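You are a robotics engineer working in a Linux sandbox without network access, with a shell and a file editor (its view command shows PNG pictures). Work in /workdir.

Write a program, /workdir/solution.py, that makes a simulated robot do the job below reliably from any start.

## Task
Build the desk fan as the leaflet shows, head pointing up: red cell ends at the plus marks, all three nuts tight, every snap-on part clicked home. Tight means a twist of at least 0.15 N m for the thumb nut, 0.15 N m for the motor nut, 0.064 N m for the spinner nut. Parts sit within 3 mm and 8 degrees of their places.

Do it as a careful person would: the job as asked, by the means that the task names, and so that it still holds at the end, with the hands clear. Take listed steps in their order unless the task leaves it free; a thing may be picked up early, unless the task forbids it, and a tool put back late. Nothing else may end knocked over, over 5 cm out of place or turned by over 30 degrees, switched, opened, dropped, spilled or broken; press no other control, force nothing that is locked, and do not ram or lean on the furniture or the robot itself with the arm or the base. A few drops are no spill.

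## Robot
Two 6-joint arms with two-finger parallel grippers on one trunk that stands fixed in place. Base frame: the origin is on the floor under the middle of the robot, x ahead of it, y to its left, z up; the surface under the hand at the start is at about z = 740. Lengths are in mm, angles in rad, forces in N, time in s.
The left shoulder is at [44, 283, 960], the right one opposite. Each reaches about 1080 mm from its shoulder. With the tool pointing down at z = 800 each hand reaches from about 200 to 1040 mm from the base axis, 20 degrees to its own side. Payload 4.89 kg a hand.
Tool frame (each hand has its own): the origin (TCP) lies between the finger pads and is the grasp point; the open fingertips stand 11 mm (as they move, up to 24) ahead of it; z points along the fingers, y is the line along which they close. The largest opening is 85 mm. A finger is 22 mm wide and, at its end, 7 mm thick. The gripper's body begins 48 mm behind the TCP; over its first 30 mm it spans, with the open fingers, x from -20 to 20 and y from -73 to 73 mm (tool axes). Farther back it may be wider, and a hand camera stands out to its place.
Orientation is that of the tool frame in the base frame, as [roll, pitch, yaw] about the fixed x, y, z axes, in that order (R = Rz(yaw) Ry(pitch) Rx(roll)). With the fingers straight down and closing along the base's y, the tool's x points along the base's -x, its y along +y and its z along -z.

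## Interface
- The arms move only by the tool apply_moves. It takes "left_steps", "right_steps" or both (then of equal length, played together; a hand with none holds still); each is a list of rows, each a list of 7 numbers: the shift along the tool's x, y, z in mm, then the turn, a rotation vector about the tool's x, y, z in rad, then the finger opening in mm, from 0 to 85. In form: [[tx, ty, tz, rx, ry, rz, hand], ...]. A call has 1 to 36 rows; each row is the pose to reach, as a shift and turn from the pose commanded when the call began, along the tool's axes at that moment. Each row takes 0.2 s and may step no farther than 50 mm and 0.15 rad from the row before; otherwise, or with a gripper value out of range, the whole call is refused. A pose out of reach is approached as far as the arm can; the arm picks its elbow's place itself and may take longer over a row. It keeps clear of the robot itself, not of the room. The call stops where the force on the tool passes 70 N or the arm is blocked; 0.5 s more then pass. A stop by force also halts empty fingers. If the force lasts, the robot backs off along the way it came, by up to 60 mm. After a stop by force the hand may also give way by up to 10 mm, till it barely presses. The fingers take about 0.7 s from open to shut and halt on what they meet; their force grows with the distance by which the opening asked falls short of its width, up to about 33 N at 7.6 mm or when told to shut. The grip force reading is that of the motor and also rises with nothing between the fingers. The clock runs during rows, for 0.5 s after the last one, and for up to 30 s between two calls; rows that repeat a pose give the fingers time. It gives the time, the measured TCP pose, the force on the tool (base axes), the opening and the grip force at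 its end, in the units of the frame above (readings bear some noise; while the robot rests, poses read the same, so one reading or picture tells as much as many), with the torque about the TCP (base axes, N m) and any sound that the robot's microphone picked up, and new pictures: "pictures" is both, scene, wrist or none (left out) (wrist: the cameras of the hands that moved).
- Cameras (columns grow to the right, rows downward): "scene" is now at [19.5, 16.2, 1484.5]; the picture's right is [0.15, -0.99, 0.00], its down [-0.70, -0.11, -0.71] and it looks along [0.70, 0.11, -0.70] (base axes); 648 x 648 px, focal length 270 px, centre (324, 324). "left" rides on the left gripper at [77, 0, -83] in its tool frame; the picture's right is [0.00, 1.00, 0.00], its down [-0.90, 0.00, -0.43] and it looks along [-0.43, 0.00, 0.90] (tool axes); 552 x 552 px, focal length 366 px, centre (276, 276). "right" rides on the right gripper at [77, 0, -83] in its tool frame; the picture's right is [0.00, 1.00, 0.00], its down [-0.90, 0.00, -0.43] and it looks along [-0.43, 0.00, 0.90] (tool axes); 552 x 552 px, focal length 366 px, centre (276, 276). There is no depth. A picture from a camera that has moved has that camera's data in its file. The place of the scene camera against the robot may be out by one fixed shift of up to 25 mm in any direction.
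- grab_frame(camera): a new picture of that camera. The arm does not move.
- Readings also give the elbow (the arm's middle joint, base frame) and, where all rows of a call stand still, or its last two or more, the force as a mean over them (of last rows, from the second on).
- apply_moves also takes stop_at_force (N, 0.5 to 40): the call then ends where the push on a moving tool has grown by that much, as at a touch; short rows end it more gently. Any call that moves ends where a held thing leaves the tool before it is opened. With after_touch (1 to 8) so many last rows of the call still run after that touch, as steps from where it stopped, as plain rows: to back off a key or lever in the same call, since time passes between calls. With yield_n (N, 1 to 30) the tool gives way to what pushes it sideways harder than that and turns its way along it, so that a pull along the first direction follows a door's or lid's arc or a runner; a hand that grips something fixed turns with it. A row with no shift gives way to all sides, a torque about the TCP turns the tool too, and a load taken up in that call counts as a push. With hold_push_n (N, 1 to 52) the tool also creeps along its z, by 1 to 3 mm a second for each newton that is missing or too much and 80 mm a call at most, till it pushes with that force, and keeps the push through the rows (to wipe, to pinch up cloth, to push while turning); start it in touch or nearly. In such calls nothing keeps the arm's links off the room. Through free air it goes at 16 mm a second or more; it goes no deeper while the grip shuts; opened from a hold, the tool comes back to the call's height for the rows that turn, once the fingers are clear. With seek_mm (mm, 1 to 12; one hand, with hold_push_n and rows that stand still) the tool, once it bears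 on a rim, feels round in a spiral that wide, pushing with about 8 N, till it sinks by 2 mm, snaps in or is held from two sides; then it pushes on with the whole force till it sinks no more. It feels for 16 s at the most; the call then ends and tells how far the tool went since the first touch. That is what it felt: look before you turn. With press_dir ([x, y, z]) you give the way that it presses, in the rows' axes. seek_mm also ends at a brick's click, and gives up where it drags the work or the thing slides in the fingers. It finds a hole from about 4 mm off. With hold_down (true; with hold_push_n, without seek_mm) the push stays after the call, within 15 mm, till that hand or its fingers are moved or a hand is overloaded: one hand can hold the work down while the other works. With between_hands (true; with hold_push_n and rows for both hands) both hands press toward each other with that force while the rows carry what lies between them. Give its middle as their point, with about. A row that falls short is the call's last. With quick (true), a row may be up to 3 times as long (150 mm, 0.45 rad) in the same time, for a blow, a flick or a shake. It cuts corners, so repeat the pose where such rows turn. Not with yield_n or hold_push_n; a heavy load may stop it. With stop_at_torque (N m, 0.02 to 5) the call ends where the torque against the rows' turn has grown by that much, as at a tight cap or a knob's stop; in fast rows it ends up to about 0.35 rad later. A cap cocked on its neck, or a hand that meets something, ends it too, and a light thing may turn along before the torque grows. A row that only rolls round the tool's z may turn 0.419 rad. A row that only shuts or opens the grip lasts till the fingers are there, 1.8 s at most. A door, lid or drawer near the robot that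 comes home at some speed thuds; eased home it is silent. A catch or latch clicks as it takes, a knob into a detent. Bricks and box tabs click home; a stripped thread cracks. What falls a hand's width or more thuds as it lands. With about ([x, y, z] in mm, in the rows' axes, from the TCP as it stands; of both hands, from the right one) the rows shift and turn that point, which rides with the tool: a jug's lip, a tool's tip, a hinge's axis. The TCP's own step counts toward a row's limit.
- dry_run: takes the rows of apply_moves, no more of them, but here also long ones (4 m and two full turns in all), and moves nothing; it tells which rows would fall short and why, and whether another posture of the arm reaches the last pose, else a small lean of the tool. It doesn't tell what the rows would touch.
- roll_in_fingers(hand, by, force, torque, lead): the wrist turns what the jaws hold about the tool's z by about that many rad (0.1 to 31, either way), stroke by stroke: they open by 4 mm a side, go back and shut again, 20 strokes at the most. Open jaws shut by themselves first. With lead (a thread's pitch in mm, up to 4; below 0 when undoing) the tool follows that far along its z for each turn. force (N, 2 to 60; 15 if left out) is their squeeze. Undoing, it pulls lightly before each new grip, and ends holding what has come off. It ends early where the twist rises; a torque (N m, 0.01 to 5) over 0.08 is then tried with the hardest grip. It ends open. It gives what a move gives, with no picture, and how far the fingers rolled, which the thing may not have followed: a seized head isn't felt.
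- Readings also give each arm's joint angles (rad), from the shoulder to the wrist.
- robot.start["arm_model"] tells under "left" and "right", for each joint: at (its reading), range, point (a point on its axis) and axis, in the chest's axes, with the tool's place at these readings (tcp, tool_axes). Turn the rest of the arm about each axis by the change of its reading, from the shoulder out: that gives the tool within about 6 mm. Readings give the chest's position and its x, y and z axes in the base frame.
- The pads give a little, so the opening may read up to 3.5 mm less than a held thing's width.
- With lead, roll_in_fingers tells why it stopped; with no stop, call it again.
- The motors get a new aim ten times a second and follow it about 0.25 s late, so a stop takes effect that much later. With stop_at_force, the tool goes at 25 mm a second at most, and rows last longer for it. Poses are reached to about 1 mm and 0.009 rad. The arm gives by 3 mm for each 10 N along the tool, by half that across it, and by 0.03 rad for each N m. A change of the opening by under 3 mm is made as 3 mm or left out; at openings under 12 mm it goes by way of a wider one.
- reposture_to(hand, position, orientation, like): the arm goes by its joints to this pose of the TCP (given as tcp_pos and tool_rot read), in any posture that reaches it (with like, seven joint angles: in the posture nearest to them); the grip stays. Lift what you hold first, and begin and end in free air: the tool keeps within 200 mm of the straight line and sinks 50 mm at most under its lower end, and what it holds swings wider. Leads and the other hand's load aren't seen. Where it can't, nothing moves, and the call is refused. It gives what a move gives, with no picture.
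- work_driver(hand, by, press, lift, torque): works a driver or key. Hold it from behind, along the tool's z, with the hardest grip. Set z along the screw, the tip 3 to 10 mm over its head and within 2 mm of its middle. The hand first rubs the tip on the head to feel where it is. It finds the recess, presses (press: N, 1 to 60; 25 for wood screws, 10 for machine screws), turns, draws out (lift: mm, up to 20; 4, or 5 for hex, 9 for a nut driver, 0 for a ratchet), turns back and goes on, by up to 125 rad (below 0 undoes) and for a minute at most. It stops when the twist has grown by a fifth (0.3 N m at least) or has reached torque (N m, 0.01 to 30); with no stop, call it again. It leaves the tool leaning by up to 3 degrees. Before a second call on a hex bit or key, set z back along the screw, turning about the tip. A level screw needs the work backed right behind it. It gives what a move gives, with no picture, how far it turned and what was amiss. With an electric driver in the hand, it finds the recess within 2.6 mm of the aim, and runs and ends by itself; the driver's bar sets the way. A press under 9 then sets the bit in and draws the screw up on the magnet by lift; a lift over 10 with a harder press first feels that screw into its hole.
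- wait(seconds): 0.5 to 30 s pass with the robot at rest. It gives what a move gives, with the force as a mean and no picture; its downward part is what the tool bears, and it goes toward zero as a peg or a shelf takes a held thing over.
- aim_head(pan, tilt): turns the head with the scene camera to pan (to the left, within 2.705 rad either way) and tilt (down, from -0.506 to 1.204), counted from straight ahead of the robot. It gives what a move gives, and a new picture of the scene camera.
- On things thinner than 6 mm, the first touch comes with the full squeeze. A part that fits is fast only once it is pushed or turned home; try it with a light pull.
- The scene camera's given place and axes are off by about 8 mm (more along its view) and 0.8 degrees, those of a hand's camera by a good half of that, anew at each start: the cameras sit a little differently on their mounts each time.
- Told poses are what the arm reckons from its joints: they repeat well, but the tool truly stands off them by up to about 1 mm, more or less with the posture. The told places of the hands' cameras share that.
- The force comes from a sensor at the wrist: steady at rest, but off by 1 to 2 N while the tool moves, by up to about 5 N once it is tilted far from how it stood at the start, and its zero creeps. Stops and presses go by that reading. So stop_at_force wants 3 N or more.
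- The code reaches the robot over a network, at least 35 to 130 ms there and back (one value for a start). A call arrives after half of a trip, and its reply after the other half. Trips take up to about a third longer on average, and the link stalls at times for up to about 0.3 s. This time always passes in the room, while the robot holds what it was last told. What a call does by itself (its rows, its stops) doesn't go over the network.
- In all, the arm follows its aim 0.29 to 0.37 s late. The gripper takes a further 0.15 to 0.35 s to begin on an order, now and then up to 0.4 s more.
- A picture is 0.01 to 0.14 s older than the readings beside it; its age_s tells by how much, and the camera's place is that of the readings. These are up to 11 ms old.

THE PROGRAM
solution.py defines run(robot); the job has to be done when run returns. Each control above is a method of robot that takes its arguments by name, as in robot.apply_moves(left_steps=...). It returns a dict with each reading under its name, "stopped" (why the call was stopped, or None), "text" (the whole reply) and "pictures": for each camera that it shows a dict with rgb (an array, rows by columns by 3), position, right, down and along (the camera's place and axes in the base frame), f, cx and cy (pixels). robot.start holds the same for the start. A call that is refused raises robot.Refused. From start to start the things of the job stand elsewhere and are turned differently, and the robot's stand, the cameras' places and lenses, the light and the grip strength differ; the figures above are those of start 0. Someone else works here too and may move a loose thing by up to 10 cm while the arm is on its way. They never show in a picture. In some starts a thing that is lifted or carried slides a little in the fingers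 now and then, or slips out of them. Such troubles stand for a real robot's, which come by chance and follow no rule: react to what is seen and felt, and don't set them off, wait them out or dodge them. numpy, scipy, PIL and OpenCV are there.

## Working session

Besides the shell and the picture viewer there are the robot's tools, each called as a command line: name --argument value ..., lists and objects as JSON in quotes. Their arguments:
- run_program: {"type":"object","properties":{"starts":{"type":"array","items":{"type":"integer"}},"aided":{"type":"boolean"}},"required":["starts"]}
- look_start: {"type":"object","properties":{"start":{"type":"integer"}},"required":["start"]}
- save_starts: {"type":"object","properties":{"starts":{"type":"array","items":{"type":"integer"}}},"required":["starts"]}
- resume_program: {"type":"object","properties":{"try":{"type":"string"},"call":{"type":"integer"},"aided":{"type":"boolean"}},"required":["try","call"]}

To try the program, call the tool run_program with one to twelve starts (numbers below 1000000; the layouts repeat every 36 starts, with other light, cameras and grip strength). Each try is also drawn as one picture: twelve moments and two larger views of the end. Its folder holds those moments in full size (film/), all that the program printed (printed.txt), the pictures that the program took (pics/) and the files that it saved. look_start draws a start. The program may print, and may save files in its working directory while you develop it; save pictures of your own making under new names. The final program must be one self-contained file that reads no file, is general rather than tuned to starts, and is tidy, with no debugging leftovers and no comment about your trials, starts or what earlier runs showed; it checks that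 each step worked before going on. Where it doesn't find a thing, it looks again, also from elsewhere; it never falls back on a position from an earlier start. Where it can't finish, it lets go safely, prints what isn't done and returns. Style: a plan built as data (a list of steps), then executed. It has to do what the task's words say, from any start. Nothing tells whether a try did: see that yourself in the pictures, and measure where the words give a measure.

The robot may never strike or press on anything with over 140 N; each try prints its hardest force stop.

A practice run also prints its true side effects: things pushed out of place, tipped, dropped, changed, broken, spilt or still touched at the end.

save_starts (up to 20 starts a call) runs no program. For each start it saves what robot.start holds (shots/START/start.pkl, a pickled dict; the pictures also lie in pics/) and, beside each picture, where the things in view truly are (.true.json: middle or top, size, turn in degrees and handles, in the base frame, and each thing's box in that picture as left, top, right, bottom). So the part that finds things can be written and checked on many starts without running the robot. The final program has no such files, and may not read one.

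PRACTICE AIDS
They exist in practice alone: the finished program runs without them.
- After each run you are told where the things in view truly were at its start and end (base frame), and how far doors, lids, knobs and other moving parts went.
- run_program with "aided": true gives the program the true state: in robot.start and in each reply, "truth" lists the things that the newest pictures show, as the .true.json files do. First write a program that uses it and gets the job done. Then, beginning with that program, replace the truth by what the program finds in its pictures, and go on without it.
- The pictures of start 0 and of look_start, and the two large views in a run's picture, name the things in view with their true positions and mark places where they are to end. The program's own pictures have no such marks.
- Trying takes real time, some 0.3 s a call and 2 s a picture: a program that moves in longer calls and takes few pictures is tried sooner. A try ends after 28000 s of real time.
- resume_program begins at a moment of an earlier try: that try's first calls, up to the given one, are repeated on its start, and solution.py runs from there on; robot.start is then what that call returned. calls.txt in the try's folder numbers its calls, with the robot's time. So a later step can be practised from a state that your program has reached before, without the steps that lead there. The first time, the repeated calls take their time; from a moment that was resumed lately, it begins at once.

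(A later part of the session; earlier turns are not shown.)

```bash
cd /workdir; cat src/h_job.py
```

```text
# --------------------------------------------------------------------------- looking

TABLE_CORNERS = (390, -640), (1220, 820)
SURVEYS = ((0.0, 0.0, 0.5), (0.7, 0.5, 0.35), (-0.7, -0.4, 0.25))   # the tool's yaw, its shift, the merit that will do
ROLLS = (-1.4, 0.0, 1.4)


class Eyes:
    """Carries the hands' cameras about and keeps the bench true to what they see."""

    def __init__(self, bench):
        self.bench, self.fan_views = bench, {}      # views of the fan as it now is, by arm

    def park(self, arm):
        if arm.out:
            arm.run_through(self.bench.route(arm, arm.home))

    def go(self, arm, goal):
        self.park(self.bench.other(arm))
        arm.run_through(self.bench.route(arm, goal))

    def views_from(self, arm, poses):
        arm.asked, views = 85.0, []
        self.park(self.bench.other(arm))
        for pose in poses:
            self.go(arm, self.bench.clear_over(arm, pose))
            views.append(arm.view())
        return views

    def look_down(self, arm, place, height, rolls=ROLLS, back=0):
        """Views of a place from above, with the wrist rolled differently and the camera drawn back by so much."""
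        middle = arm.facing((*place[:2], height))
        rolls = sorted(rolls, reverse=bool(arm.posture(arm.pose).roll < 0))
        return self.views_from(arm, [middle @ turned(z=roll) @ frame((back, 0, 0)) for roll in rolls])

    def close_views(self, arm, thing, rolls):
        """Views of a thing from close by; from outside if it lies in the shadow of the fan's head."""
        height, outward = max(thing.top + 65, TABLE_Z + 105), (thing.centre - self.bench.fitted(BASE).position)[:2]
        if 68 < np.linalg.norm(outward) < 112 and thing.top < self.bench.top(self.bench.fan()) - 50:
            roll = arm.posture(upright(*thing.centre, math.atan2(*-outward[::-1])) @ DOWN).roll
            return self.look_down(arm, thing.centre, height, 0.55 * np.array(rolls) - np.clip(roll, -1.9, 1.9), 45)
        return self.look_down(arm, thing.centre, height, rolls)

    def nearer_arm(self, place):
        """The arm to look at a place with, rather one that is out already."""
        return min(self.bench.arms, key=lambda arm: math.dist(arm.shoulder[:2], place[:2]) - 150 * arm.out)

    def refit(self, thing, views, span=3.0, height=0.5, tilt=0.003, turn=0.0):
        """Fits the thing within the span of where it is thought to be; gives the fit and its merit."""
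        kind, blockers, shifts = thing.kind, self.bench.around(thing), ladder(span, 0.8)
        turns = about_z(ladder(max(3 / kind.radius, turn), 1 / kind.radius) if kind.period else [0])
        poses = pose_grid(thing.pose, shifts, shifts, ladder(height, 1.0) if height > 1 else [0], turns)
        fit = search(kind.shape, poses, views, kind.leeway(5, height, tilt), blockers, 2, thing.pose)
        return fit, merit_of(kind, fit, views, blockers)

    def take_stock(self, views, things, corners):
        """Checks that these things are where they were, and looks for all that are missing between the corners."""
        for thing in (thing for thing in things if thing.kind is not LEAFLET):
            near = nearest_views(views, thing.pose, thing.kind)
            leeway = (2.0, 0.03) if thing.askew else (1.0, 0.003)
            fit, thing.merit = self.refit(thing, near, 3, *leeway) if near else (None, 0)
            note('stock', thing, fit, thing.merit)  # DEV
            if thing.merit > 0.3:
                thing.pose = fit.pose
            elif near and fit.count > 40:
                self.bench.things.remove(thing)
        chart = Chart(views, *corners)
        if self.bench.missing():
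            self.bench.things += find_things(chart, self.bench.missing(), self.bench.standing())
            note('missing', [k.name for k in self.bench.missing()])  # DEV
        for base in self.bench.loose(BASE):
            base.pose, base.fitted = levelled(base.pose), True
        return chart

    def survey(self, wanted):
        """Looks over the whole table, again from elsewhere while things of the wanted kinds are missing."""
        for yaw, shift, bar in SURVEYS:
            views, known = [], list(self.bench.things)
            for arm, ys in zip(self.bench.arms, ((130, 390, 650), (-110, -370))):
                stations = [(x, y) for k, y in enumerate(ys) for x in (520, 690, 860)[::(-1) ** k]]
                views += self.views_from(arm, [upright(x - 60 * abs(shift), y + 200 * shift, 990, yaw) @ DOWN
                                               for x, y in stations])
            keep_views('survey', views)  # DEV
            self.bench.map_table(self.take_stock(views, self.bench.loose(), TABLE_CORNERS))
            for thing in self.bench.loose():
                if known and thing not in known and thing.kind.grips and self.bench.fan():
                    with reporting():
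                        self.look_at(self.nearer_arm(thing.position), thing)
            for kind in self.bench.missing():
                if kind in wanted and kind.grips and self.bench.fan():
                    self.track_down(kind, upright(), views, math.inf, bar) or self.search_fan(kind, bar - 0.1)
            if not set(wanted) & set(self.bench.missing()):
                return

    def look_at(self, arm, thing):
        """Finds the thing and its neighbours anew from close by; gives the views."""
        place, views = thing.centre[:2], self.close_views(arm, thing, (-1.2, 1.2))
        keep_views('at_' + thing.kind.name, views)  # DEV
        near = [t for t in self.bench.loose() if math.dist(t.centre[:2], place) < t.kind.radius + thing.kind.radius + 45]
        self.take_stock(views, near, (place - 150, place + 150))
        if thing in self.bench.things and thing.merit < 0.45 and not thing.askew:
            self.bench.things.remove(thing)
        if thing not in self.bench.things:
            if thing.kind in self.bench.missing():
                self.make_out(thing, views)
                self.bench.things += [thing] * (thing.merit > 0.36)
            if thing not in self.bench.things or thing.askew:
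                raise Trouble(f"the {thing.kind.name} is no longer as it was")
        if thing.kind.period == TURN and not thing.askew:
            thing.pose = best_turn(thing.kind, Fit(thing.pose, 0, 0, None), views, self.bench.around(thing)).pose
        return views

    def fit_fan(self, views, span, but=None):
        """Fits the fan as a whole, shifted within the span and, if that looks clearly better, turned."""
        fan, pose, blockers = self.bench.whole_fan(but)
        leeway, shifts, yaws = [1, 1, 0.3, 0, 0, 0.01], ladder(span, 1.0), ladder(math.pi / 2, 0.012)
        moved = search(fan, pose_grid(pose, shifts, shifts), views, leeway, blockers, 2, pose)
        scores = edge_scores(fan.telling, pose_grid(moved.pose, turns=about_z(yaws)), views, blockers)
        spun = search(fan, pose_grid(moved.pose @ turned(z=yaws[scores.argmax()]), ladder(2, 1), ladder(2, 1)), views,
                      leeway, blockers, 1)
        shares = [fit.share + share_at(fan.telling, fit.pose, views, blockers) for fit in (moved, spun)]
        note('fan', self.bench.fitted(BASE), moved, 'spun', spun, np.round(shares, 2))  # DEV
        return spun if shares[1] > shares[0] + 0.08 else moved

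    def look_at_fan(self, arm, but=None):
        """Finds the fan anew, as this arm sees it, going by all its parts but one; gives the views."""
        for height, span in ((70, 4), (150, 110), (70, 4)):
            if arm not in self.fan_views:
                self.fan_views.clear()
                views = self.look_down(arm, self.bench.fitted(BASE).position, self.bench.top(self.bench.fan()) + height)
                keep_views('fan', views)  # DEV
                fit = self.fit_fan(views, span, but)
                if fit.share > 0.35:
                    self.bench.shift_fan(fit.pose)
                    self.fan_views = {arm: views} if span < 10 else {}
        if arm not in self.fan_views:
            raise Trouble("the fan is not to be seen")
        return self.fan_views[arm]

    def glance_at_fan(self, view):
        """Follows the fan by what one view shows of it past the load."""
        fan, pose, blockers = self.bench.whole_fan()
        fit = refine(fan, pose, [view], [0.4, 0.4, 0.2, 0, 0, 0.004], blockers)
        note('seat', self.bench.fitted(BASE), fit)  # DEV
        if fit.count > 60:
            if fit.share < 0.5:
                fit = max(fit, self.fit_fan([view], 4), key=lambda f: f.share - 0.1 * (f is not fit))
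            if fit.share < 0.25:
                raise Trouble("the fan is no longer where it was")
            if fit.share > 0.45:
                self.bench.shift_fan(fit.pose)

    def steady(self, thing, views, place):
        """Fits a part of the fan closely, given that it is level and near this place."""
        leeway = [0.7, 0.7, 0.4, 0, 0, 0.015 * bool(thing.kind.period)]
        fit = refine(thing.kind.shape, levelled(thing.pose), views, leeway, self.bench.around(thing), (2, 1.5, 1.5), place)
        note('steady', thing.kind.name, delta(place, fit))  # DEV
        thing.pose = levelled(fit.pose)

    def true_up(self, arm):
        """Finds how the camera sits on the hand, by looking at one large thing from several sides."""
        things = [thing for thing in self.bench.things if thing.kind in (BASE, MOTOR_GUARD, DOMED_GUARD)]
        thing = min(things, key=lambda t: math.dist(t.position[:2], arm.shoulder[:2]) - 150 * (t.kind is BASE))
        middle = arm.facing(thing.position + 125 * UP)
        views = self.views_from(arm, [middle @ frame(shift) @ turned(z=roll) for shift, roll in (
            ((0, 0, 0), -1.4), ((0, 60, 0), 0), ((40, 0, -65), 0), ((0, -60, 0), 0), ((0, 0, 0), 1.4))])
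        keep_views('true_up', views)  # DEV
        poses = [self.refit(thing, [view], 7, 3, 0.01)[0].pose for view in views]
        correction, fit = camera_from_turns(views, thing.kind.shape, poses)
        note('camera', arm.name, thing, fit, correction[:3, 3], 1e3 * rotvec(correction), 'was', arm.correction[:3, 3], 1e3 * rotvec(arm.correction))  # DEV
        if fit.share < 0.6:
            self.look_at_fan(arm) if thing.fitted else self.look_at(arm, thing)
            raise Trouble(f"the views of the {thing.kind.name} do not agree")
        arm.correction, thing.pose = correction, levelled(fit.pose)

    def make_out(self, thing, views):
        """Finds which way up the thing lies, near its pose, in these close views."""
        hunt = Hunt(thing.kind, views, [t for t in self.bench.standing() if t is not thing], self.bench.places)
        thing.merit, thing.pose = hunt.finds(thing.pose, 16 + 0.3 * thing.kind.radius)[0]
        thing.askew = not thing.stands
        note('made out', thing, thing.merit, thing.askew, truly_seated(thing, thing.pose))  # DEV
        if thing.stands:
            thing.pose = settle(thing.kind, thing.pose, views, self.bench.around(thing), 3)[0].pose

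    def look_closely(self, thing):
        views = self.close_views(self.nearer_arm(thing.centre), thing, ROLLS)
        keep_views('close_' + thing.kind.name, views)  # DEV
        self.make_out(thing, views)

    def track_down(self, kind, pose, views, span, bar):
        """Looks closely at the likeliest places of a missing thing; tells whether one of them was good enough."""
        finds, sightings = Hunt(kind, views, self.bench.standing(), self.bench.places).finds(pose, span), []
        note('finds', *(f'{m:.2f}' + P(p) for m, p in finds[:4]))  # DEV
        for merit, found in finds:
            guess = Thing(kind, found, askew=True)
            if (merit > max(0.17, 0.7 * finds[0][0]) and len(sightings) < 3
                    and all(math.dist(guess.centre, seen.centre) > 16 + 0.3 * kind.radius for seen in sightings)):
                self.bench.things.append(guess)
                try:
                    self.look_closely(guess)
                finally:
                    self.bench.things.remove(guess)
                sightings.append(guess)
        good = sorted((seen for seen in sightings if seen.merit > bar), key=lambda seen: seen.merit)
        self.bench.things += good[-1:]
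        return bool(good)

    def search_fan(self, kind, bar):
        """Looks into the fan and under its head from all sides; tells whether the missing thing was found."""
        base = self.bench.fitted(BASE)
        arm = self.nearer_arm(base.position)
        views = self.look_at_fan(arm) + self.look_down(arm, base.position, TABLE_Z + 150, (-2.4, -0.8, 0.8, 2.4), 100)
        keep_views('round_' + kind.name, views)  # DEV
        self.fan_views.clear()
        return self.track_down(kind, base.pose, views, 115, bar)

    def look_again(self, thing):
        """Looks around the place where a thing fell, then round the fan, then all over the table."""
        kind, place = thing.kind, thing.centre[:2]
        height = max(TABLE_Z + 210, self.bench.top(self.bench.fan()) + 90)
        views = self.look_down(self.nearer_arm(place), place, height)
        keep_views('lost_' + thing.kind.name, views)  # DEV
        self.take_stock(views, [t for t in self.bench.loose() if math.dist(t.centre[:2], place) < 200],
                        (place - 220, place + 220))
        self.bench.things.remove(thing)
        if not (self.track_down(kind, thing.pose, views, 220, 0.38) or self.search_fan(kind, 0.34)):
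            self.survey([kind])

    def look_at_grip(self, arm):
        """Finds how the fingers have closed on the thing, and notes how it looks between them."""
        view, kind = arm.view().from_tool(), arm.load.kind
        keep_views('grip_' + kind.name, [view], arm)  # DEV
        blockers = [(shape, inv(arm.pose) @ pose) for shape, pose in self.bench.around(arm.load)]
        leeway = [0.6, 0.3, 0.4, 0.005, 0.005, 0.02 * bool(kind.period)]
        fit, arm.trace = refine(kind.shape, arm.grip, [view], leeway, blockers, (3, 2, 1.5, 1.5)), kind.shape
        note('grip', kind.name, delta(arm.grip, fit), truly(arm, fit.pose))  # DEV
        if fit.share > 0.4 and fit.count > 0.7 * len(visible_edges(view, kind.shape, fit.pose, ())[0]):
            arm.grip, arm.trace = fit.pose, traced(kind.shape, fit.pose, view, blockers)

    def look_at_load(self, arm):
        """Finds how the load sits in the fingers by now; gives the view."""
        view, kind = arm.view(), arm.load.kind
        keep_views('load_' + kind.name, [view], arm)  # DEV
        fit, slid = held_fits(kind, arm.trace, arm.grip, view.from_tool(), -arm.pose[2, :3])
        note('load', kind.name, delta(arm.grip, fit), '| wide', delta(arm.grip, slid), truly(arm, arm.grip))  # DEV
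        if slid.share > max(fit.share + 0.08, 0.5):
            print(f"The {kind.name} has slid in the fingers.")
            fit = slid
        if fit.share > 0.5:
            arm.grip = fit.pose
        view.riders[1] = kind.shape, arm.grip
        return view


def held_fits(kind, shape, grip, view, down):
< truncated lines 258-327 >
... choice.width < 1.5:
            raise Trouble(f"the fingers did not close on the {name}")
        arm.load, arm.width, arm.grip = thing, width, shifted(inv(choice.hold), off)

    def take(self, choice):
        note('take', choice.arm.name, choice.thing, f'cost {choice.cost:.1f} taking {choice.taking:.1f} lean {math.degrees(tilt_of(choice.hold @ DOWN)):.0f} w {choice.width}')  # DEV
        self.eyes.look_at(choice.arm, choice.thing)
        self.grasp(choice)
        self.eyes.look_at_grip(choice.arm)
        choice.arm.rise(40)

    def carry(self, arm, place, above):
        """Brings the load over the place, and carefully down to this height over it."""
        goal = place @ inv(arm.grip)
        others = self.bench.loose() + (self.bench.fan() if place[2, 3] > TABLE_Z + 3 else [])
        self.eyes.go(arm, self.bench.clear_over(arm, raised(goal, above), self.bench.top(others) + 10))
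        if arm.descend(raised(goal, above)):
            raise Trouble(f"the {arm.load.kind.name} met something on its way down")

    def let_go(self, arm):
        thing, arm.load = arm.load, None
        thing.pose = arm.pose @ arm.grip
        arm.fingers(self.bench.leaving(arm, arm.pose, arm.width, thing)[1])
        arm.rise(35)

    def set_down(self, arm, place):
        self.carry(arm, place, 14)
        self.eyes.look_at_load(arm)
        arm.descend(raised(place, -4) @ inv(arm.grip), 1.5, 4.0)
        thing = arm.load
        self.let_go(arm)
        note('set down', thing)  # DEV
        if not thing.askew:
            thing.pose = upright(*thing.position[:2], TABLE_Z, yaw_of(thing.pose))

    def move_nearer(self, thing, places, leans, choice):
        """Sets the thing down where it can be taken more easily than by that choice; tells whether it did."""
        first, then = self.bench.detour(thing, places, leans)
        if not first or (choice and max(first.taking, then.taking) > choice.taking - 2):
            return False
        self.take(first)
        self.set_down(first.arm, first.place)
        return True

    def make_way(self, *seats):
        """Rehearses these seats, and fetches the parts that the growing fan would put out of easy reach."""
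        twins = {copy.copy(thing): thing for thing in self.bench.things}
        later, awkward = Bench(self.arms, twins), []
        for seat in seats:
            if not later.loose(seat.kind):
                break
            places = seat.places(later)
            choice = later.choose(later.loose(seat.kind), places, seat.leans)
            twin = choice.thing if choice else later.loose(seat.kind)[0]
            if not choice or choice.taking > 6:
                awkward.append((twins[twin], places, seat.leans, choice))
            twin.pose, twin.fitted = places[0], True
        for case in awkward:
            self.move_nearer(*case)

    def fetch(self, seat):
        """Takes a part for the seat; gives the arm that holds it and its place in the parent's frame."""
        if not self.bench.loose(seat.kind):
            self.eyes.survey([seat.kind])
        things, places = [thing for thing in self.bench.loose(seat.kind) if not thing.askew], seat.places(self.bench)
        if not things:
            raise Trouble(f"no {seat.kind.name} is seen standing ready")
        things = [thing for thing in things if self.bench.on_fan(thing)] or things
        choice = self.bench.choose(things, places, seat.leans)
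        if not choice or choice.taking > 6:
            if any(self.move_nearer(thing, places, seat.leans, choice) for thing in ([choice.thing] if choice else things)):
                choice = self.bench.choose(things, places, seat.leans)
        if not choice:
            things[0].askew = True
            raise Trouble(f"no hand can take the {seat.kind.name}")
        parent = self.bench.fitted(seat.parent)
        local = inv(parent.pose) @ choice.place
        self.eyes.steady(parent, self.eyes.look_at_fan(choice.arm), parent.pose)
        self.take(choice)
        return choice.arm, local

    def bring(self, seat):
        """Brings a part onto its seat and keeps hold of it; gives the arm and the tool's pose with the part home."""
        arm, local = self.fetch(seat)
        parent = self.bench.fitted(seat.parent)
        self.eyes.fan_views.clear()
        self.silence.setdefault(seat.kind, self.link.clicks)
        for _ in range(2):
            self.carry(arm, parent.pose @ local, seat.entry + 9)
            self.eyes.glance_at_fan(self.eyes.look_at_load(arm))
            goal = parent.pose @ local @ inv(arm.grip)
            arm.move(raised(goal, seat.entry + 4))
            arm.descend(raised(goal, -2), 1.0, 3.5)
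            note('touch', (arm.pose - goal)[:3, 3], forces(arm))  # DEV
            for radius in (0, 0.8, 1.5, 2.3):
                if arm.pose[2, 3] - goal[2, 3] > seat.slack + 1.5:
                    arm.wiggle(5, radius) if radius else arm.press(5)
                    note('wiggle', radius, (arm.pose - goal)[:3, 3], forces(arm))  # DEV
            if arm.pose[2, 3] - goal[2, 3] < seat.slack + 1.8:
                return arm, goal
            print(f"The {seat.kind.name} does not go in yet.")
            arm.rise(seat.entry + 10)
        raise Trouble(f"the {seat.kind.name} does not go in")

    def clicks(self, kind):
        return self.link.clicks - self.silence[kind]

    def occupy(self, seat, thing):
        thing.fitted, self.seated[seat] = True, thing

    def check(self, seat):
        """Sees that the part sits on its seat; if it does not and is still free, it counts as loose again."""
        arm = next(iter(self.eyes.fan_views), None) or max(self.arms, key=lambda arm: gap(arm.pose, arm.home)[0])
        thing = self.seated[seat]
        views = self.eyes.look_at_fan(arm, thing)
        place = min(seat.places(self.bench), key=lambda place: gap(place, thing.pose)[1])
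        slack, fits = 0 if thing.fast else seat.slack, []
        for pose in (thing.pose, raised(place, slack / 2)):
            thing.pose = pose
            fits.append(self.eyes.refit(thing, views, 2.5, 3.0, 0.05, 0.1))
        fit, merit = max(fits, key=lambda pair: pair[1])
        off = inv(place) @ fit.pose
        note('check', thing.kind.name, off, fit.share, fit.count, merit, truly_seated(thing, fit.pose))  # DEV
        sits = (merit > 0.3 and math.hypot(*off[:2, 3]) < 2.2 and off[2, 3] < slack + 2.2 and tilt_of(off) < 0.1
                and (abs(yaw_of(off)) < 0.1 or not seat.kind.period))
        if sits:
            thing.pose = fit.pose
            self.eyes.steady(thing, views, raised(place, np.clip(off[2, 3], 0, slack)))
        elif thing.fast:
            print(f"The {seat.kind.name} is fast, but does not look as it should.")
        else:
            del self.seated[seat]
            thing.pose, thing.fitted, thing.lost, thing.askew = fit.pose, False, merit <= 0.3, tilt_of(off) > 0.1
            raise Trouble(f"the {seat.kind.name} does not sit on its seat")

    def lay(self, seat):
        if seat not in self.seated:
            arm = self.bring(seat)[0]
            self.occupy(seat, arm.load)
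            self.let_go(arm)
        self.check(seat)

    def snap(self, seat):
        if seat not in self.seated:
            arm, goal = self.bring(seat)
            for force in (12, 20, 27, 34):
                if not self.clicks(seat.kind):
                    arm.press(force)
                    note('press', force, (arm.pose - goal)[:3, 3], forces(arm))  # DEV
            if self.clicks(seat.kind):
                self.occupy(seat, arm.load)
                arm.load.fast = True
            arm.press(1.5)
            if seat not in self.seated:
                raise Trouble(f"the {seat.kind.name} does not click home")
            self.let_go(arm)
        self.check(seat)

    def regrip(self, arm, lowest, roll):
        """Opens the fingers, rolls the wrist back and takes hold again; gives the twist that the free hand reads."""
        pose, nut, arm.load = arm.pose, arm.load, None
        arm.fingers(arm.width + 9)
        arm.move(raised(pose, max(0, lowest - pose[2, 3])))
        arm.roll(arm.posture(arm.pose).roll - roll, 0.41)
        readings = [arm.stand() or arm.twist for _ in range(3 if roll < WIND else 0)]
        arm.fingers(0)
        arm.load = nut
        return np.mean(readings) if readings else 0.0

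    def take_again(self, seat):
        """Takes hold of a nut that is on its thread; gives the arm and the tool's pose with the nut home."""
        nut = self.seated[seat]
        self.check(seat)
        choice = self.bench.choose([nut], [nut.pose], seat.leans)
        if not choice:
            raise Trouble(f"no hand can take the {seat.kind.name}")
        self.grasp(choice)
        self.eyes.fan_views.clear()
        return choice.arm, raised(choice.arm.pose, seat.places(self.bench)[0][2, 3] - nut.pose[2, 3])

    def screw(self, seat):
        if seat not in self.seated or not self.seated[seat].fast:
            arm, goal = self.take_again(seat) if seat in self.seated else self.bring(seat)
            self.occupy(seat, arm.load)
            for stroke in range(14):
                arm.press(5, 4)
                stopped = arm.roll(arm.posture(arm.pose).roll + WIND, 0.15, hold_push_n=5, stop_at_torque=0.09)
                note('stroke', stroke, round(arm.posture(arm.pose).roll, 2), (arm.pose - goal)[:3, 3], forces(arm))  # DEV
                zero = self.regrip(arm, goal[2, 3], 1.5 if stopped else WIND)
                if stopped and self.tighten(arm, 1.5 * seat.twist + 0.03, zero):
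                    break
            else:
                raise Trouble(f"the {seat.kind.name} does not get tight")
            arm.load.fast = True
            self.let_go(arm)
        self.check(seat)

    def tighten(self, arm, aim, zero):
        """Turns on in small steps, pushing the fan onto the table; tells whether the nut took the twist aimed at."""
        arm.press(16)
        twists = [0.0]
        while twists[-1] < aim and len(twists) < (30 if max(twists) > 0.07 else 12):
            step = np.clip(0.5 * (aim - twists[-1]), 0.03, 0.1)
            arm.send([[0, 0, 0, 0, 0, step]] * 4, hold_push_n=16)
            twists.append(arm.twist - zero)
        note('twists', np.round(twists, 2).tolist(), 'zero', zero, forces(arm))  # DEV
        arm.press(2, 4)
        return twists[-1] >= aim or np.mean(twists[-8:]) > 0.75 * aim

    def press_home(self, *seats):
        """Pushes two parts on opposite sides of the fan home with both hands, so that it does not tip."""
        if self.clicks(seats[0].kind) < 2:
            for seat in seats:
                self.lay(seat)
            self.press_both(seats)
        if self.clicks(seats[0].kind) < 2:
            raise Trouble(f"a {seats[0].kind.name} does not click home")
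        for seat in seats:
            self.seated[seat].fast = True
            self.check(seat)

    def mend(self, *seats):
        """Pushes these parts home again if they were heard to pop off."""
        if self.link.pops:
            self.silence[seats[0].kind], self.link.pops = self.link.clicks - max(2 - self.link.pops, 0), 0
        self.press_home(*seats)

    def press_both(self, seats):
        pair = self.bench.presses([self.seated[seat] for seat in seats])
        self.eyes.fan_views.clear()
        for arm in sorted(self.arms, key=lambda arm: -gap(arm.pose, arm.home)[0]):
            self.eyes.park(arm)
        for aside in (110, 0):
            for arm, thing, pose in pair:
                note('presser', arm.name, pose, arms_apart(*(a.balls(p) for a, _, p in pair)))  # DEV
                arm.asked = 0.0
                arm.run_through(self.bench.route(arm, shifted(pose, (0, arm.side * aside, 20))))
        for arm, thing, pose in pair:
            arm.descend(raised(pose, -5), 1.0, 3.5)
            note('touch', (arm.pose - pose)[:3, 3], forces(arm))  # DEV
        reached = []
        for force in (7, 14, 20, 26, 32):
            if self.clicks(seats[0].kind) < 2:
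                reached.append(force)
                for arm, thing, pose in pair:
                    arm.press(force)
                    note('press', force, arm.name, (arm.pose - pose)[:3, 3], forces(arm))  # DEV
        for force in [*reached[-2::-1], 1.5]:
            for arm in self.arms:
                arm.press(force, 4)
        for arm in self.arms:
            arm.rise(25)
        for arm in self.arms:
            arm.run_through(self.bench.route(arm, shifted(arm.pose, (0, arm.side * 110, 0))))

    def put_away(self, arm):
        """Sets the load down on a spare place or, failing that, on whatever lies under it."""
        thing = arm.load
        rest = thing.kind.shape.resting(thing.pose) if thing.askew else np.eye(4)
        places = sorted((place @ rest for place in self.bench.spare_places(thing, [arm])),
                        key=lambda place: self.bench.leaving(arm, place @ inv(arm.grip), arm.width, thing)[0])
        for place in places[::5]:
            with reporting():
                if arm.load:
                    self.set_down(arm, place)
        if arm.load:
            arm.descend(frame((*arm.pose[:2, 3], TABLE_Z), arm.pose[:3, :3]))
            self.let_go(arm)
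            thing.lost = True

    def free_hands(self):
        """What the hands hold is set down, and they rise clear."""
        self.eyes.fan_views.clear()
        for arm in self.arms:
            if arm.load and not arm.load.fitted:
                self.put_away(arm)
            elif arm.load:
                self.let_go(arm)
            elif arm.out:
                if arm.asked == 0 and arm.opening > 2:
                    arm.fingers(arm.opening + 8)
                arm.rise(35)

    def stand_up(self, thing):
        """Sets a thing that lies askew upright on the table, or a stage nearer to that."""
        choice = self.bench.righting(thing) or thing.kind.radius < 40 and self.bench.plucking(thing)
        if not choice:
            thing.lost = True
            raise Trouble(f"no hand can pick up the {thing.kind.name}")
        if math.dist(thing.centre[:2], self.bench.fitted(BASE).position[:2]) < 170 + thing.kind.radius:
            self.eyes.look_at_fan(choice.arm)
            self.eyes.fan_views.clear()
        try:
            self.take(choice)
        except Trouble:
            thing.lost = choice.arm.load is not thing
            raise
        self.set_down(choice.arm, choice.place)
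        self.eyes.look_closely(thing)
        thing.lost = thing.merit < 0.38

    def recover(self):
        """Frees the hands, finds what fell and stands it up again."""
        for _ in range(9):
            with reporting():
                self.free_hands()
                astray = sorted((t for t in self.bench.things if t.lost or t.askew), key=lambda t: (not t.lost, -t.top))
                if not astray:
                    return
                (self.eyes.look_again if astray[0].lost else self.stand_up)(astray[0])
        self.free_hands()
```

```bash
cd /workdir; sed -n 256,330p src/h_job.py; cat src/i_plan.py
```

```text
def held_fits(kind, shape, grip, view, down):
    """Fits a load as it was held, and as it may have slid down, turned or tipped between the fingers."""
    leeway, pads = [0.3, 0.4, 1.0, 0.003, 0.005, 0.01 * bool(kind.period)], frame((0, 0, tip_of(view.opening) - 4))
    turns = [a * down for a in ladder(0.14 * bool(kind.period), 0.8 / kind.radius)]
    turns += [(0, a, 0) for a in ladder(0.09, 0.015) if kind.radius > 30]
    poses = np.array([frame(by * down) @ pads @ turned(*turn) @ inv(pads) @ grip
                      for by in np.arange(0, 6.1, 0.6) for turn in turns])
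    return (refine(shape, grip, [view], leeway, reaches=(3, 2, 1.5, 1.5)),
            search(shape, poses, [view], leeway, expected=grip))


# --------------------------------------------------------------------------- handling

WIND = 2.65     # how far the wrist rolls to either side when it turns a nut


@dataclass(eq=False)
class Seat:
    """Where a part belongs on another."""
    kind: Kind
    parent: Kind
    pose: np.ndarray        # in the parent's frame
    entry: float            # the height over it at which the part begins to engage
    slack: float = 0.0      # the height over it at which the part may rest till it is pushed or turned home
    twist: float = 0.0      # that makes a nut tight

    @property
    def leans(self):
        return (0,) if self.twist else LEANS

    def places(self, bench):
        yaws = np.arange(0, TURN - 0.1, self.kind.period) if self.kind.period else ANY_YAW
        return [levelled(bench.fitted(self.parent).pose) @ self.pose @ turned(z=yaw) for yaw in yaws]


class Job:
    """The skills that the steps of the plan call for."""

    def __init__(self, robot):
        self.link = Link(robot)
        self.arms = [Arm(self.link, name) for name in HANDS]
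        self.bench = Bench(self.arms)
        self.eyes = Eyes(self.bench)
        self.seated = {}        # the thing on each seat
        self.silence = {}       # for each kind, the clicks heard before the first such part came to the fan

    def find_parts(self):
        for arm in self.arms:
            arm.correction = camera_from_pads(arm.view())[0]
        self.eyes.survey([kind for kind in KINDS if kind is not LEAFLET])
        if not self.bench.fan():
            raise Trouble("the base is not to be seen")

    def true_up(self, hand):
        self.eyes.true_up(self.arms[HANDS.index(hand)])

    def grasp(self, choice):
        arm, thing, name = choice.arm, choice.thing, choice.thing.kind.name
        goal = thing.pose @ choice.hold
        cost, arm.asked = self.bench.taking(arm, goal, choice.width, thing)
        if cost == math.inf:
            raise Trouble(f"there is no room to take the {name} that way")
        near = shifted(goal, (12 + 40 * abs(goal[2, 1])) * unit(UP - goal[2, 1] * goal[:3, 1]))
        self.eyes.go(arm, self.bench.clear_over(arm, near, self.bench.top(self.bench.loose() + [thing]) + 10))
        if arm.descend(near) or arm.follow(arm.path(arm.pose, goal, 2.0), stop_at_force=4.0):
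            raise Trouble(f"the fingers met something on their way to the {name}")
        arm.move(goal)
        off = (inv(arm.pose) @ goal)[:3, 3] * [1, 0, 1]
        width = arm.fingers(0)
        note('gripped', width, 'off', off, 'open', cost, forces(arm))  # DEV
        if not -3.5 < width - choice.width < 1.5:
            raise Trouble(f"the fingers did not close on the {name}")
        arm.load, arm.width, arm.grip = thing, width, shifted(inv(choice.hold), off)



# --------------------------------------------------------------------------- the plan

@dataclass(eq=False)
class Step:
    name: str
    skill: object
    arguments: tuple = ()


def fitting(name, skill, *seat, **more):
    return Step(name, skill, (Seat(*seat, **more),))


CAP_SEATS = tuple(Seat(CAP, YOKE, upright(side * 86, 0, 74), 9, 1.5) for side in SIDES)
PIN_SEATS = tuple(Seat(PIN, DOMED_GUARD, upright(0, side * 83.15, -3.6), 11.5, 5) for side in SIDES)

FOOT = [
    fitting("ballast", Job.lay, BALLAST, BASE, upright(0, 42, 6), 8),
    fitting("first cell", Job.lay, CELL, BASE, upright(37, 0, 6, math.pi / 2), 7, 2.5),
    fitting("second cell", Job.lay, CELL, BASE, upright(-37, 0, 6, math.pi / 2), 7, 2.5),
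    fitting("speed board", Job.snap, BOARD, BASE, upright(0, -43, 12.2), 5, 1),
    fitting("deck", Job.snap, DECK, BASE, upright(0, 0, 25.6), 17.5, 2.8),
    fitting("speed knob", Job.snap, KNOB, BOARD, upright(0, 0, 21.8), 9, 1.3),
]
HEAD = [
    fitting("yoke", Job.lay, YOKE, DECK, upright(0, 0, 16.2), 23),
    fitting("thumb nut", Job.screw, THUMB_NUT, DECK, upright(0, 0, 23.6), 16, 8.5, twist=0.15),
    fitting("motor guard", Job.lay, MOTOR_GUARD, YOKE, upright(0, 0, 33.5), 11),
    Step("first pivot cap", Job.lay, CAP_SEATS[:1]),
    Step("second pivot cap", Job.lay, CAP_SEATS[1:]),
    Step("pivot caps pushed home", Job.press_home, CAP_SEATS),
    fitting("motor", Job.lay, MOTOR, MOTOR_GUARD, upright(0, 0, 3.5), 21),
    fitting("motor nut", Job.screw, MOTOR_NUT, MOTOR_GUARD, upright(0, 0, 18.5), 8, 4.5, twist=0.15),
    fitting("rotor", Job.lay, ROTOR, MOTOR_GUARD, upright(0, 0, 37.7), 34),
    fitting("spinner nut", Job.screw, SPINNER_NUT, MOTOR_GUARD, upright(0, 0, 60.1), 11.2, 6.7, twist=0.064),
    fitting("domed guard", Job.lay, DOMED_GUARD, MOTOR_GUARD, upright(0, 0, 54.5), 4),
    Step("first push pin", Job.lay, PIN_SEATS[:1]),
    Step("second push pin", Job.lay, PIN_SEATS[1:]),
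    Step("push pins pushed home", Job.press_home, PIN_SEATS),
    fitting("hub plug", Job.snap, PLUG, DOMED_GUARD, upright(0, 0, 29), 8.3, 4),
]
PLAN = [
    Step("parts found", Job.find_parts),
    *(Step(f"{hand} camera trued up", Job.true_up, (hand,)) for hand in HANDS[::-1]),
    *FOOT,
    Step("far parts fetched", Job.make_way, tuple(dict.fromkeys(seat for step in HEAD for seat in step.arguments))),
    *HEAD,
    Step("pivot caps still home", Job.mend, CAP_SEATS),
]
TRIES = 7


def run(robot):
    cv2.setNumThreads(1)
    robot = Logged(robot)  # DEV
    job, left, failures = Job(robot), list(PLAN), Counter()
    left = restore(job) or left  # DEV
    while left and failures[left[0]] < TRIES:
        step = left[0]
        checkpoint(job, step)  # DEV
        try:
            step.skill(job, *step.arguments)
            left.pop(0)
        except Trouble as trouble:
            print(f"{step.name}: {trouble}.")
            failures[step] += 1
            with reporting():
                job.recover()
    for arm in job.arms:
        with reporting():
            job.eyes.park(arm)
    print("Not done: " + ", ".join(step.name for step in left) + "." if left else "The fan is built.")
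```

```bash
cd /workdir; cat src/d_arm.py; cat dev/lg.sh; cat dev/hooks.py
```

```text
# --------------------------------------------------------------------------- arms

DOWN = frame(rotation=np.diag([-1.0, 1.0, -1.0]))   # fingers down, camera towards -x
STRETCH, ROLL = 808.0, 2.95                         # how far an arm may stretch and its wrist roll
HAND_BALLS = np.array([(0, 0, -5, 32), (0, 42, -62, 32), (0, -42, -62, 32), (78, 0, -100, 36), (-36, 0, -100, 32),
                       (0, 0, -100, 46), (0, 0, -145, 46), (0, 0, -190, 50)], float)


class Trouble(Exception):
    """Something did not go as it should."""


@contextmanager
def reporting():
    """Prints a trouble and goes on."""
    try:
        yield
    except Trouble as trouble:
        print(f"Trouble: {trouble}.")


class Link:
    """The robot with its newest reply, and how often it has heard a part click home or pop off."""

    def __init__(self, robot):
        self.robot, self.reply, self.clicks, self.pops = robot, robot.start, 0, 0

    def call(self, control, **arguments):
        try:
            self.reply = getattr(self.robot, control)(**arguments)
        except self.robot.Refused as refusal:
            raise Trouble(f"the robot refused a call: {refusal}") from refusal
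        heard = " ".join(line for line in self.reply["text"].splitlines() if line.startswith("heard"))
        self.clicks, self.pops = self.clicks + heard.count("snap"), self.pops + heard.count("pop")
        return self.reply


@dataclass
class Posture:
    stretch: float      # from the shoulder to the first wrist joint
    roll: float         # of the last joint
    bones: np.ndarray   # elbow, end of the forearm, first wrist joint, wrist centre


class Arm:
    """One arm with its gripper and camera."""

    def __init__(self, link, name):
        self.link, self.name, self.side = link, name, 1 if name == "left" else -1
        self.shoulder = np.array([60.0, self.side * 420.0, 960.0])
        self.home = upright(380, self.side * 480, 1020) @ DOWN
        self.asked, self.correction = 85.0, np.eye(4)
        self.load, self.grip, self.width = None, None, 0.0   # the thing held, its pose in the tool frame, the opening
        self.trace = None                                    # the load's edges as they looked when it was taken

    def reading(self, what):
        return np.array(self.link.reply[f"{self.name}_{what}"], float)

    @property
    def pose(self):
        return frame(self.reading("tcp_pos"), Rotation.from_euler("xyz", self.reading("tool_rot")).as_matrix())

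    @property
    def out(self):
        return gap(self.pose, self.home)[0] > 5

    @property
    def opening(self):
        return max(float(self.reading("gripper_width")), 0.0)

    @property
    def twist(self):
        """The torque against a clockwise turn."""
        return self.reading("ft_torque")[2]

    def posture(self, pose):
        axis = pose[:3, 2]
        wrist = pose[:3, 3] - 242 * axis
        x, y, _ = wrist - self.shoulder
        heading = math.atan2(y, x) + self.side * math.asin(min(1.0, 134 / math.hypot(x, y)))
        out = np.array([math.cos(heading), math.sin(heading), 0])
        across = cross(UP, out)
        ahead = unit(cross(axis, across))
        joint = wrist - 100 * ahead
        far, high = (joint - self.shoulder) @ out, joint[2] - self.shoulder[2]
        stretch = math.hypot(far, high)
        rise = math.atan2(high, far) + math.acos(min((425 ** 2 + stretch ** 2 - 392 ** 2) / (850 * stretch), 1))
        elbow = self.shoulder + 425 * (math.cos(rise) * out + math.sin(rise) * UP)
        roll = math.atan2(cross(ahead, pose[:3, 0]) @ axis, -ahead @ pose[:3, 0])
        return Posture(stretch, roll, np.array([elbow, joint + self.side * 127 * across, joint, wrist]))

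    def balls(self, pose):
        """Centres and radii of balls that enclose the forearm, the wrist and the hand."""
        bones = self.posture(pose).bones
        centres = np.vstack([np.linspace(a, b, n) for a, b, n in zip(bones, bones[1:], (8, 3, 3))])
        return np.vstack([centres, apply(pose, HAND_BALLS[:, :3])]), np.r_[np.full(len(centres), 58), HAND_BALLS[:, 3]]

    def solids(self):
        """The hand, with the fingers as they are and as they are asked to be, and its load, in the tool frame."""
        openings = {round(self.opening), round(self.width if self.load else self.asked)}
        return ([(shape, np.eye(4)) for opening in openings for shape in hand_shapes(opening)]
                + ([(self.load.kind.shape, self.grip)] if self.load else []))

    def strain(self, pose):
        """How awkward the pose is; infinite if the arm can't reach it and a little above it."""
        posture = self.posture(raised(pose, 45))
        if posture.stretch > STRETCH or abs(posture.roll) > ROLL:
            return math.inf
        return (posture.roll / ROLL) ** 4 + 2 * max(0, (posture.stretch - 760) / (STRETCH - 760)) ** 2

    def facing(self, point):
        """The tool pointing down at the point, its wrist in the middle of its range."""
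        pose = upright(*point) @ DOWN
        return pose @ turned(z=self.posture(pose).roll)

    def within_reach(self, pose):
        """The pose, drawn level towards the shoulder as far as need be."""
        for _ in range(6):
            excess = self.posture(pose).stretch - STRETCH - 3
            if excess <= 0:
                break
            pose = shifted(pose, (excess + 0.5) * unit((self.shoulder - pose[:3, 3]) * [1, 1, 0]))
        return pose

    def column(self, pose, first, last, step):
        """Poses straight over this one, from one height to the other."""
        heights = np.linspace(first, last, math.ceil(abs(last - first) / step) + 1)[1:]
        return [self.within_reach(raised(pose, height - pose[2, 3])) for height in heights]

    def path(self, start, goal, step=45.0, bulge=0.0):
        """Poses along a line, bent towards the robot by the bulge; the wrist rolls the way that stays in range."""
        normal = cross(start[:3, 2], goal[:3, 2])
        swing = normal / max(np.linalg.norm(normal), 1e-9) * math.acos(np.clip(start[:3, 2] @ goal[:3, 2], -1, 1))
        twist = rotvec((rot(swing) @ start[:3, :3]).T @ goal[:3, :3])[2]

        def at(t):
            return frame(start[:3, 3] + t * (goal[:3, 3] - start[:3, 3]) - [bulge * math.sin(math.pi * t), 0, 0],
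                         rot(t * swing) @ start[:3, :3] @ rot((0, 0, t * twist)))

        end = np.unwrap([self.posture(at(t)).roll for t in np.linspace(0, 1, 7)])[-1]
        twist += end - wrap(end)
        rows = max(1, math.ceil(max((gap(start, goal)[0] + math.pi * bulge) / step,
                                    math.hypot(np.linalg.norm(swing), twist) / 0.135)))
        return [self.within_reach(at(k / rows)) for k in range(1, rows + 1)]

    def send(self, rows, **options):
        """One call with these shifts and turns; tells why it was stopped, if it was."""
        steps = [[*map(float, row), self.asked] for row in rows]
        stopped = self.link.call("apply_moves", **{f"{self.name}_steps": steps}, **options)["stopped"]
        if self.load and stopped and not options:
            self.link.call("wait", seconds=1.0)
        if self.load and self.opening < self.width - 3.5:
            thing, self.load = self.load, None
            if not thing.fitted:
                thing.pose, thing.lost = self.pose @ self.grip, True
            raise Trouble(f"the {thing.kind.name} slipped out of the fingers")
        return stopped

    def follow(self, poses, **options):
        """Runs through the poses; tells why it was stopped, if it was."""
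        while poses:
            back, rows = inv(self.pose), []
            for pose in poses[:36]:
                step = back @ pose
                if rows and np.linalg.norm(rotvec(step)) > 2.8:
                    break
                rows.append([*step[:3, 3], *rotvec(step)])
            poses = poses[len(rows):]
            stopped = self.send(rows, **options)
            if stopped:
                return stopped
        return None

    def run_through(self, poses):
        """A move through free air."""
        stopped = self.follow(poses + poses[-1:])
        if stopped:
            raise Trouble(f"the {self.name} arm was stopped: {stopped}")

    def move(self, goal, step=45.0):
        self.run_through(self.path(self.pose, goal, step))

    def rise(self, by):
        height = self.pose[2, 3]
        self.run_through(self.column(self.pose, height, height + by, 12))

    def descend(self, goal, step=4.0, force=5.0):
        """Goes straight down the line over the goal, slowly, to the goal or a touch; tells whether it touched."""
        height = self.pose[2, 3]
        across = self.path(self.pose, raised(goal, height - goal[2, 3]), 5)[:-1]
        return bool(self.follow(across + self.column(goal, height, goal[2, 3], step), stop_at_force=force))

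    def stand(self, rows=2, **options):
        return self.send([[0] * 6] * rows, **options)

    def push(self, force):
        """Options for a push straight down, aimed to make up for the arm giving most along the tool."""
        return dict(hold_push_n=force, press_dir=list(map(float, unit(-self.pose[2, :3] * [1, 1, 2]))))

    def press(self, force, rows=7):
        self.stand(rows, **self.push(force))

    def wiggle(self, force, radius):
        """Rubs the load round a small circle and twists it to and fro, pushing it down."""
        kind, load = self.load.kind, self.pose @ self.grip
        twist = min(radius / kind.radius, 0.06) * bool(kind.period)
        steps = [[radius * math.cos(a), radius * math.sin(a), 0, 0, 0, twist * math.sin(2.5 * a)]
                 for a in np.arange(12) * TURN / 11] + [[0] * 6] * 3
        self.follow([nudged(load, step) @ inv(self.grip) for step in steps], **self.push(force))

    def roll(self, by, step, **options):
        """Rolls the tool about its own axis; tells why it was stopped, if it was."""
        angles = np.linspace(0, by, math.ceil(abs(by) / step) + 1)[1:]
        return self.send([[0, 0, 0, 0, 0, angle] for angle in angles], **options)

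    def fingers(self, opening):
        self.asked = float(np.clip(opening, 0, 85))
        self.stand()
        return self.opening

    def view(self):
        picture = self.link.robot.grab_frame(camera=self.name)["pictures"][self.name]
        held = (self.load.kind.shape, self.grip) if self.load else None
        return View(picture, self.pose, self.opening, self.correction, held)
#!/bin/bash
# lg.sh RUN START from-pattern [lines] [width]
grep -v "! [a-z]* joints allow[^|]*$" /workdir/runs/$1_start$2/log.txt | sed 's/[a-z]* joints allow[^]]*\]//; s/  */ /g; s/\[ /[/g; s/ T\[[^]]*\]//; s/-0\. /0 /g; s/\([[ ]\)0\. /\10 /g; s/ spun .*\(\[[0-9. ]*\]\)$/ \1/' | grep -v " stock \| steady " | awk -v p="$3" 'f||$0~p{f=1;print}' | head -${4:-40} | cut -c1-${5:-150}


# ---- dev hooks (never in the final file)
import pickle, time, os, json, resource
np.set_printoptions(precision=2, suppress=True, linewidth=200)
DEVS = dict(n=0, t=0.0, k=0, robot=None)
import builtins
def log(*xs, **k):
    if os.getcwd().startswith('/tmp/fk'): return builtins.print(*xs)
    with open('log.txt', 'a') as f: builtins.print(*xs, file=f)
def print(*xs, **k):
    if not os.getcwd().startswith('/tmp/fk'): log('>>', *xs)
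    builtins.print(*xs, flush=True)
def P(T): return f'({T[0,3]:.1f},{T[1,3]:.1f},{T[2,3]:.1f} y{math.degrees(yaw_of(T)):.1f} t{math.degrees(tilt_of(T)):.1f})'
def delta(T, fit): return f'{(fit.pose-T)[:3,3]} r{np.degrees(rotvec(fit.pose[:3,:3]@T[:3,:3].T)).round(1)} s{fit.share:.2f}/{fit.count}'
def forces(a): return f'F{a.reading("force")} T{a.reading("ft_torque")}'
def note(*xs):
    out, last = [], None
    for x in xs:
        if isinstance(x, Thing): out.append(x.kind.name + P(x.pose)); last = x
        elif isinstance(x, Fit): out.append(delta(last.pose, x))
        elif isinstance(x, np.ndarray) and x.shape == (4, 4): out.append(P(x))
        elif isinstance(x, (float, np.floating)): out.append(f'{x:.2f}')
        else: out.append(str(x))
    log(f'  [{DEVS["n"]}]', *out)
TNAME={'base':'round fan base','ballast':'steel ballast','cell':'long cell','deck':'base deck','yoke':'fan yoke','motor':'large motor','rotor':'large rotor','push pin':'guard rivet'}
def true_of(kind, pose):
    c = apply(pose, (0, 0, kind.height / 2)); L = [t for t in DEVS.get('truth') or [] if t['name'] == TNAME.get(kind.name, kind.name)]
    return (min(L, key=lambda t: np.linalg.norm(t['centre'] - c)) if L else None), c
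def truly(arm, grip):
    t, c = true_of(arm.load.kind, arm.pose @ grip)
    return f"TRUE{(arm.pose[:3,:3].T @ (t['centre'] - c)).round(1)} t{t['tilt']}/{math.degrees(tilt_of(arm.pose @ grip)):.0f} y{math.degrees(wrap(math.radians(t['yaw']) - yaw_of(arm.pose @ grip), math.pi / 2)):.0f}" if t else ''
def truly_seated(thing, pose):
    t, c = true_of(thing.kind, pose)
    return f"TRUE{(t['centre'] - c).round(1)} z{t['centre'][2]:.0f} t{t['tilt']}" if t else ''
def keep_views(tag, views, arm=None):
    os.makedirs('views', exist_ok=True)
    pickle.dump([(tag, dict(jpg=cv2.imencode('.png', v.rgb)[1], f=v.f, centre=v.centre, told=v.told, tool=v.tool, opening=v.opening, correction=v.correction,
                            grip=v.riders[1][1] if len(v.riders) > 1 else None)) for v in views] + [('things', DEVS['things'](), DEVS.get('truth'), arm and (arm.pose, arm.grip))], open(f'views/{DEVS["n"]:04d}_{tag.replace(" ","_")}.pkl', 'wb'))
class Logged:
    def __init__(s, robot): s._r = robot; s.start = robot.start; s.Refused = robot.Refused; DEVS['robot'] = s
    def __getattr__(s, name):
        f = getattr(s._r, name)
        def g(**kw):
            r = f(**kw); DEVS['n'] += 1; DEVS['t'] = r.get('t', DEVS['t'])
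            ex = [l for l in r['text'].split('\n') if l and not l.startswith(('t:', 'left_', 'right_', 'chest', 'head pan')) and 'by as much as was asked' not in l and 'joints allow' not in l] if name != 'grab_frame' else []
            if ex: log(f'  [{DEVS["n"]}] !', ' | '.join(ex)[:300], flush=True)
            if r.get('truth'): DEVS['truth'] = r['truth']
            return r
        return g
def dump_things(job): return [(t.kind.name, t.pose, t.fitted, t.fast, t.lost, t.askew) for t in job.bench.things]
SEATS = list(dict.fromkeys(a for s in PLAN for a in s.arguments if isinstance(a, Seat)))
def checkpoint(job, step):
    T = job.bench.things; DEVS['things'] = lambda: dump_things(job)
    st = dict(truth=DEVS.get('truth'), n=DEVS['n'], step=step.name, things=dump_things(job), places=job.bench.places, inland=job.bench.inland,
              arms=[(a.correction, a.asked) for a in job.arms], silence={k.name: v - job.link.clicks for k, v in job.silence.items()}, seated={SEATS.index(s): T.index(t) for s, t in job.seated.items()})
    os.makedirs('states', exist_ok=True); pickle.dump(st, open(f'states/{DEVS["n"]:04d}.pkl', 'wb'))
    log(f'== {step.name} @{DEVS["n"]} t={DEVS["t"]:.0f} cpu={time.process_time():.0f} mem={resource.getrusage(0).ru_maxrss>>10} {time.strftime("%H:%M")}', flush=True)
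def restore(job):
    if not os.path.exists('/workdir/dev/resume.txt') or job.link.reply.get('t', 0) < 1: return None
    st = pickle.load(open(open('/workdir/dev/resume.txt').read().strip(), 'rb')); K = {k.name: k for k in KINDS}; DEVS['n'] = st['n']
    job.bench.things = [Thing(K[k], *r) for k, *r in st['things']]; job.bench.places, job.bench.inland = st['places'], st['inland']
    for a, (c, asked) in zip(job.arms, st['arms']): a.correction, a.asked = c, asked
    job.silence = {K[k]: v for k, v in st.get('silence', {}).items()}
    job.seated = {SEATS[i]: job.bench.things[j] for i, j in st['seated'].items()}
    return PLAN[[s.name for s in PLAN].index(st['step']):]
```

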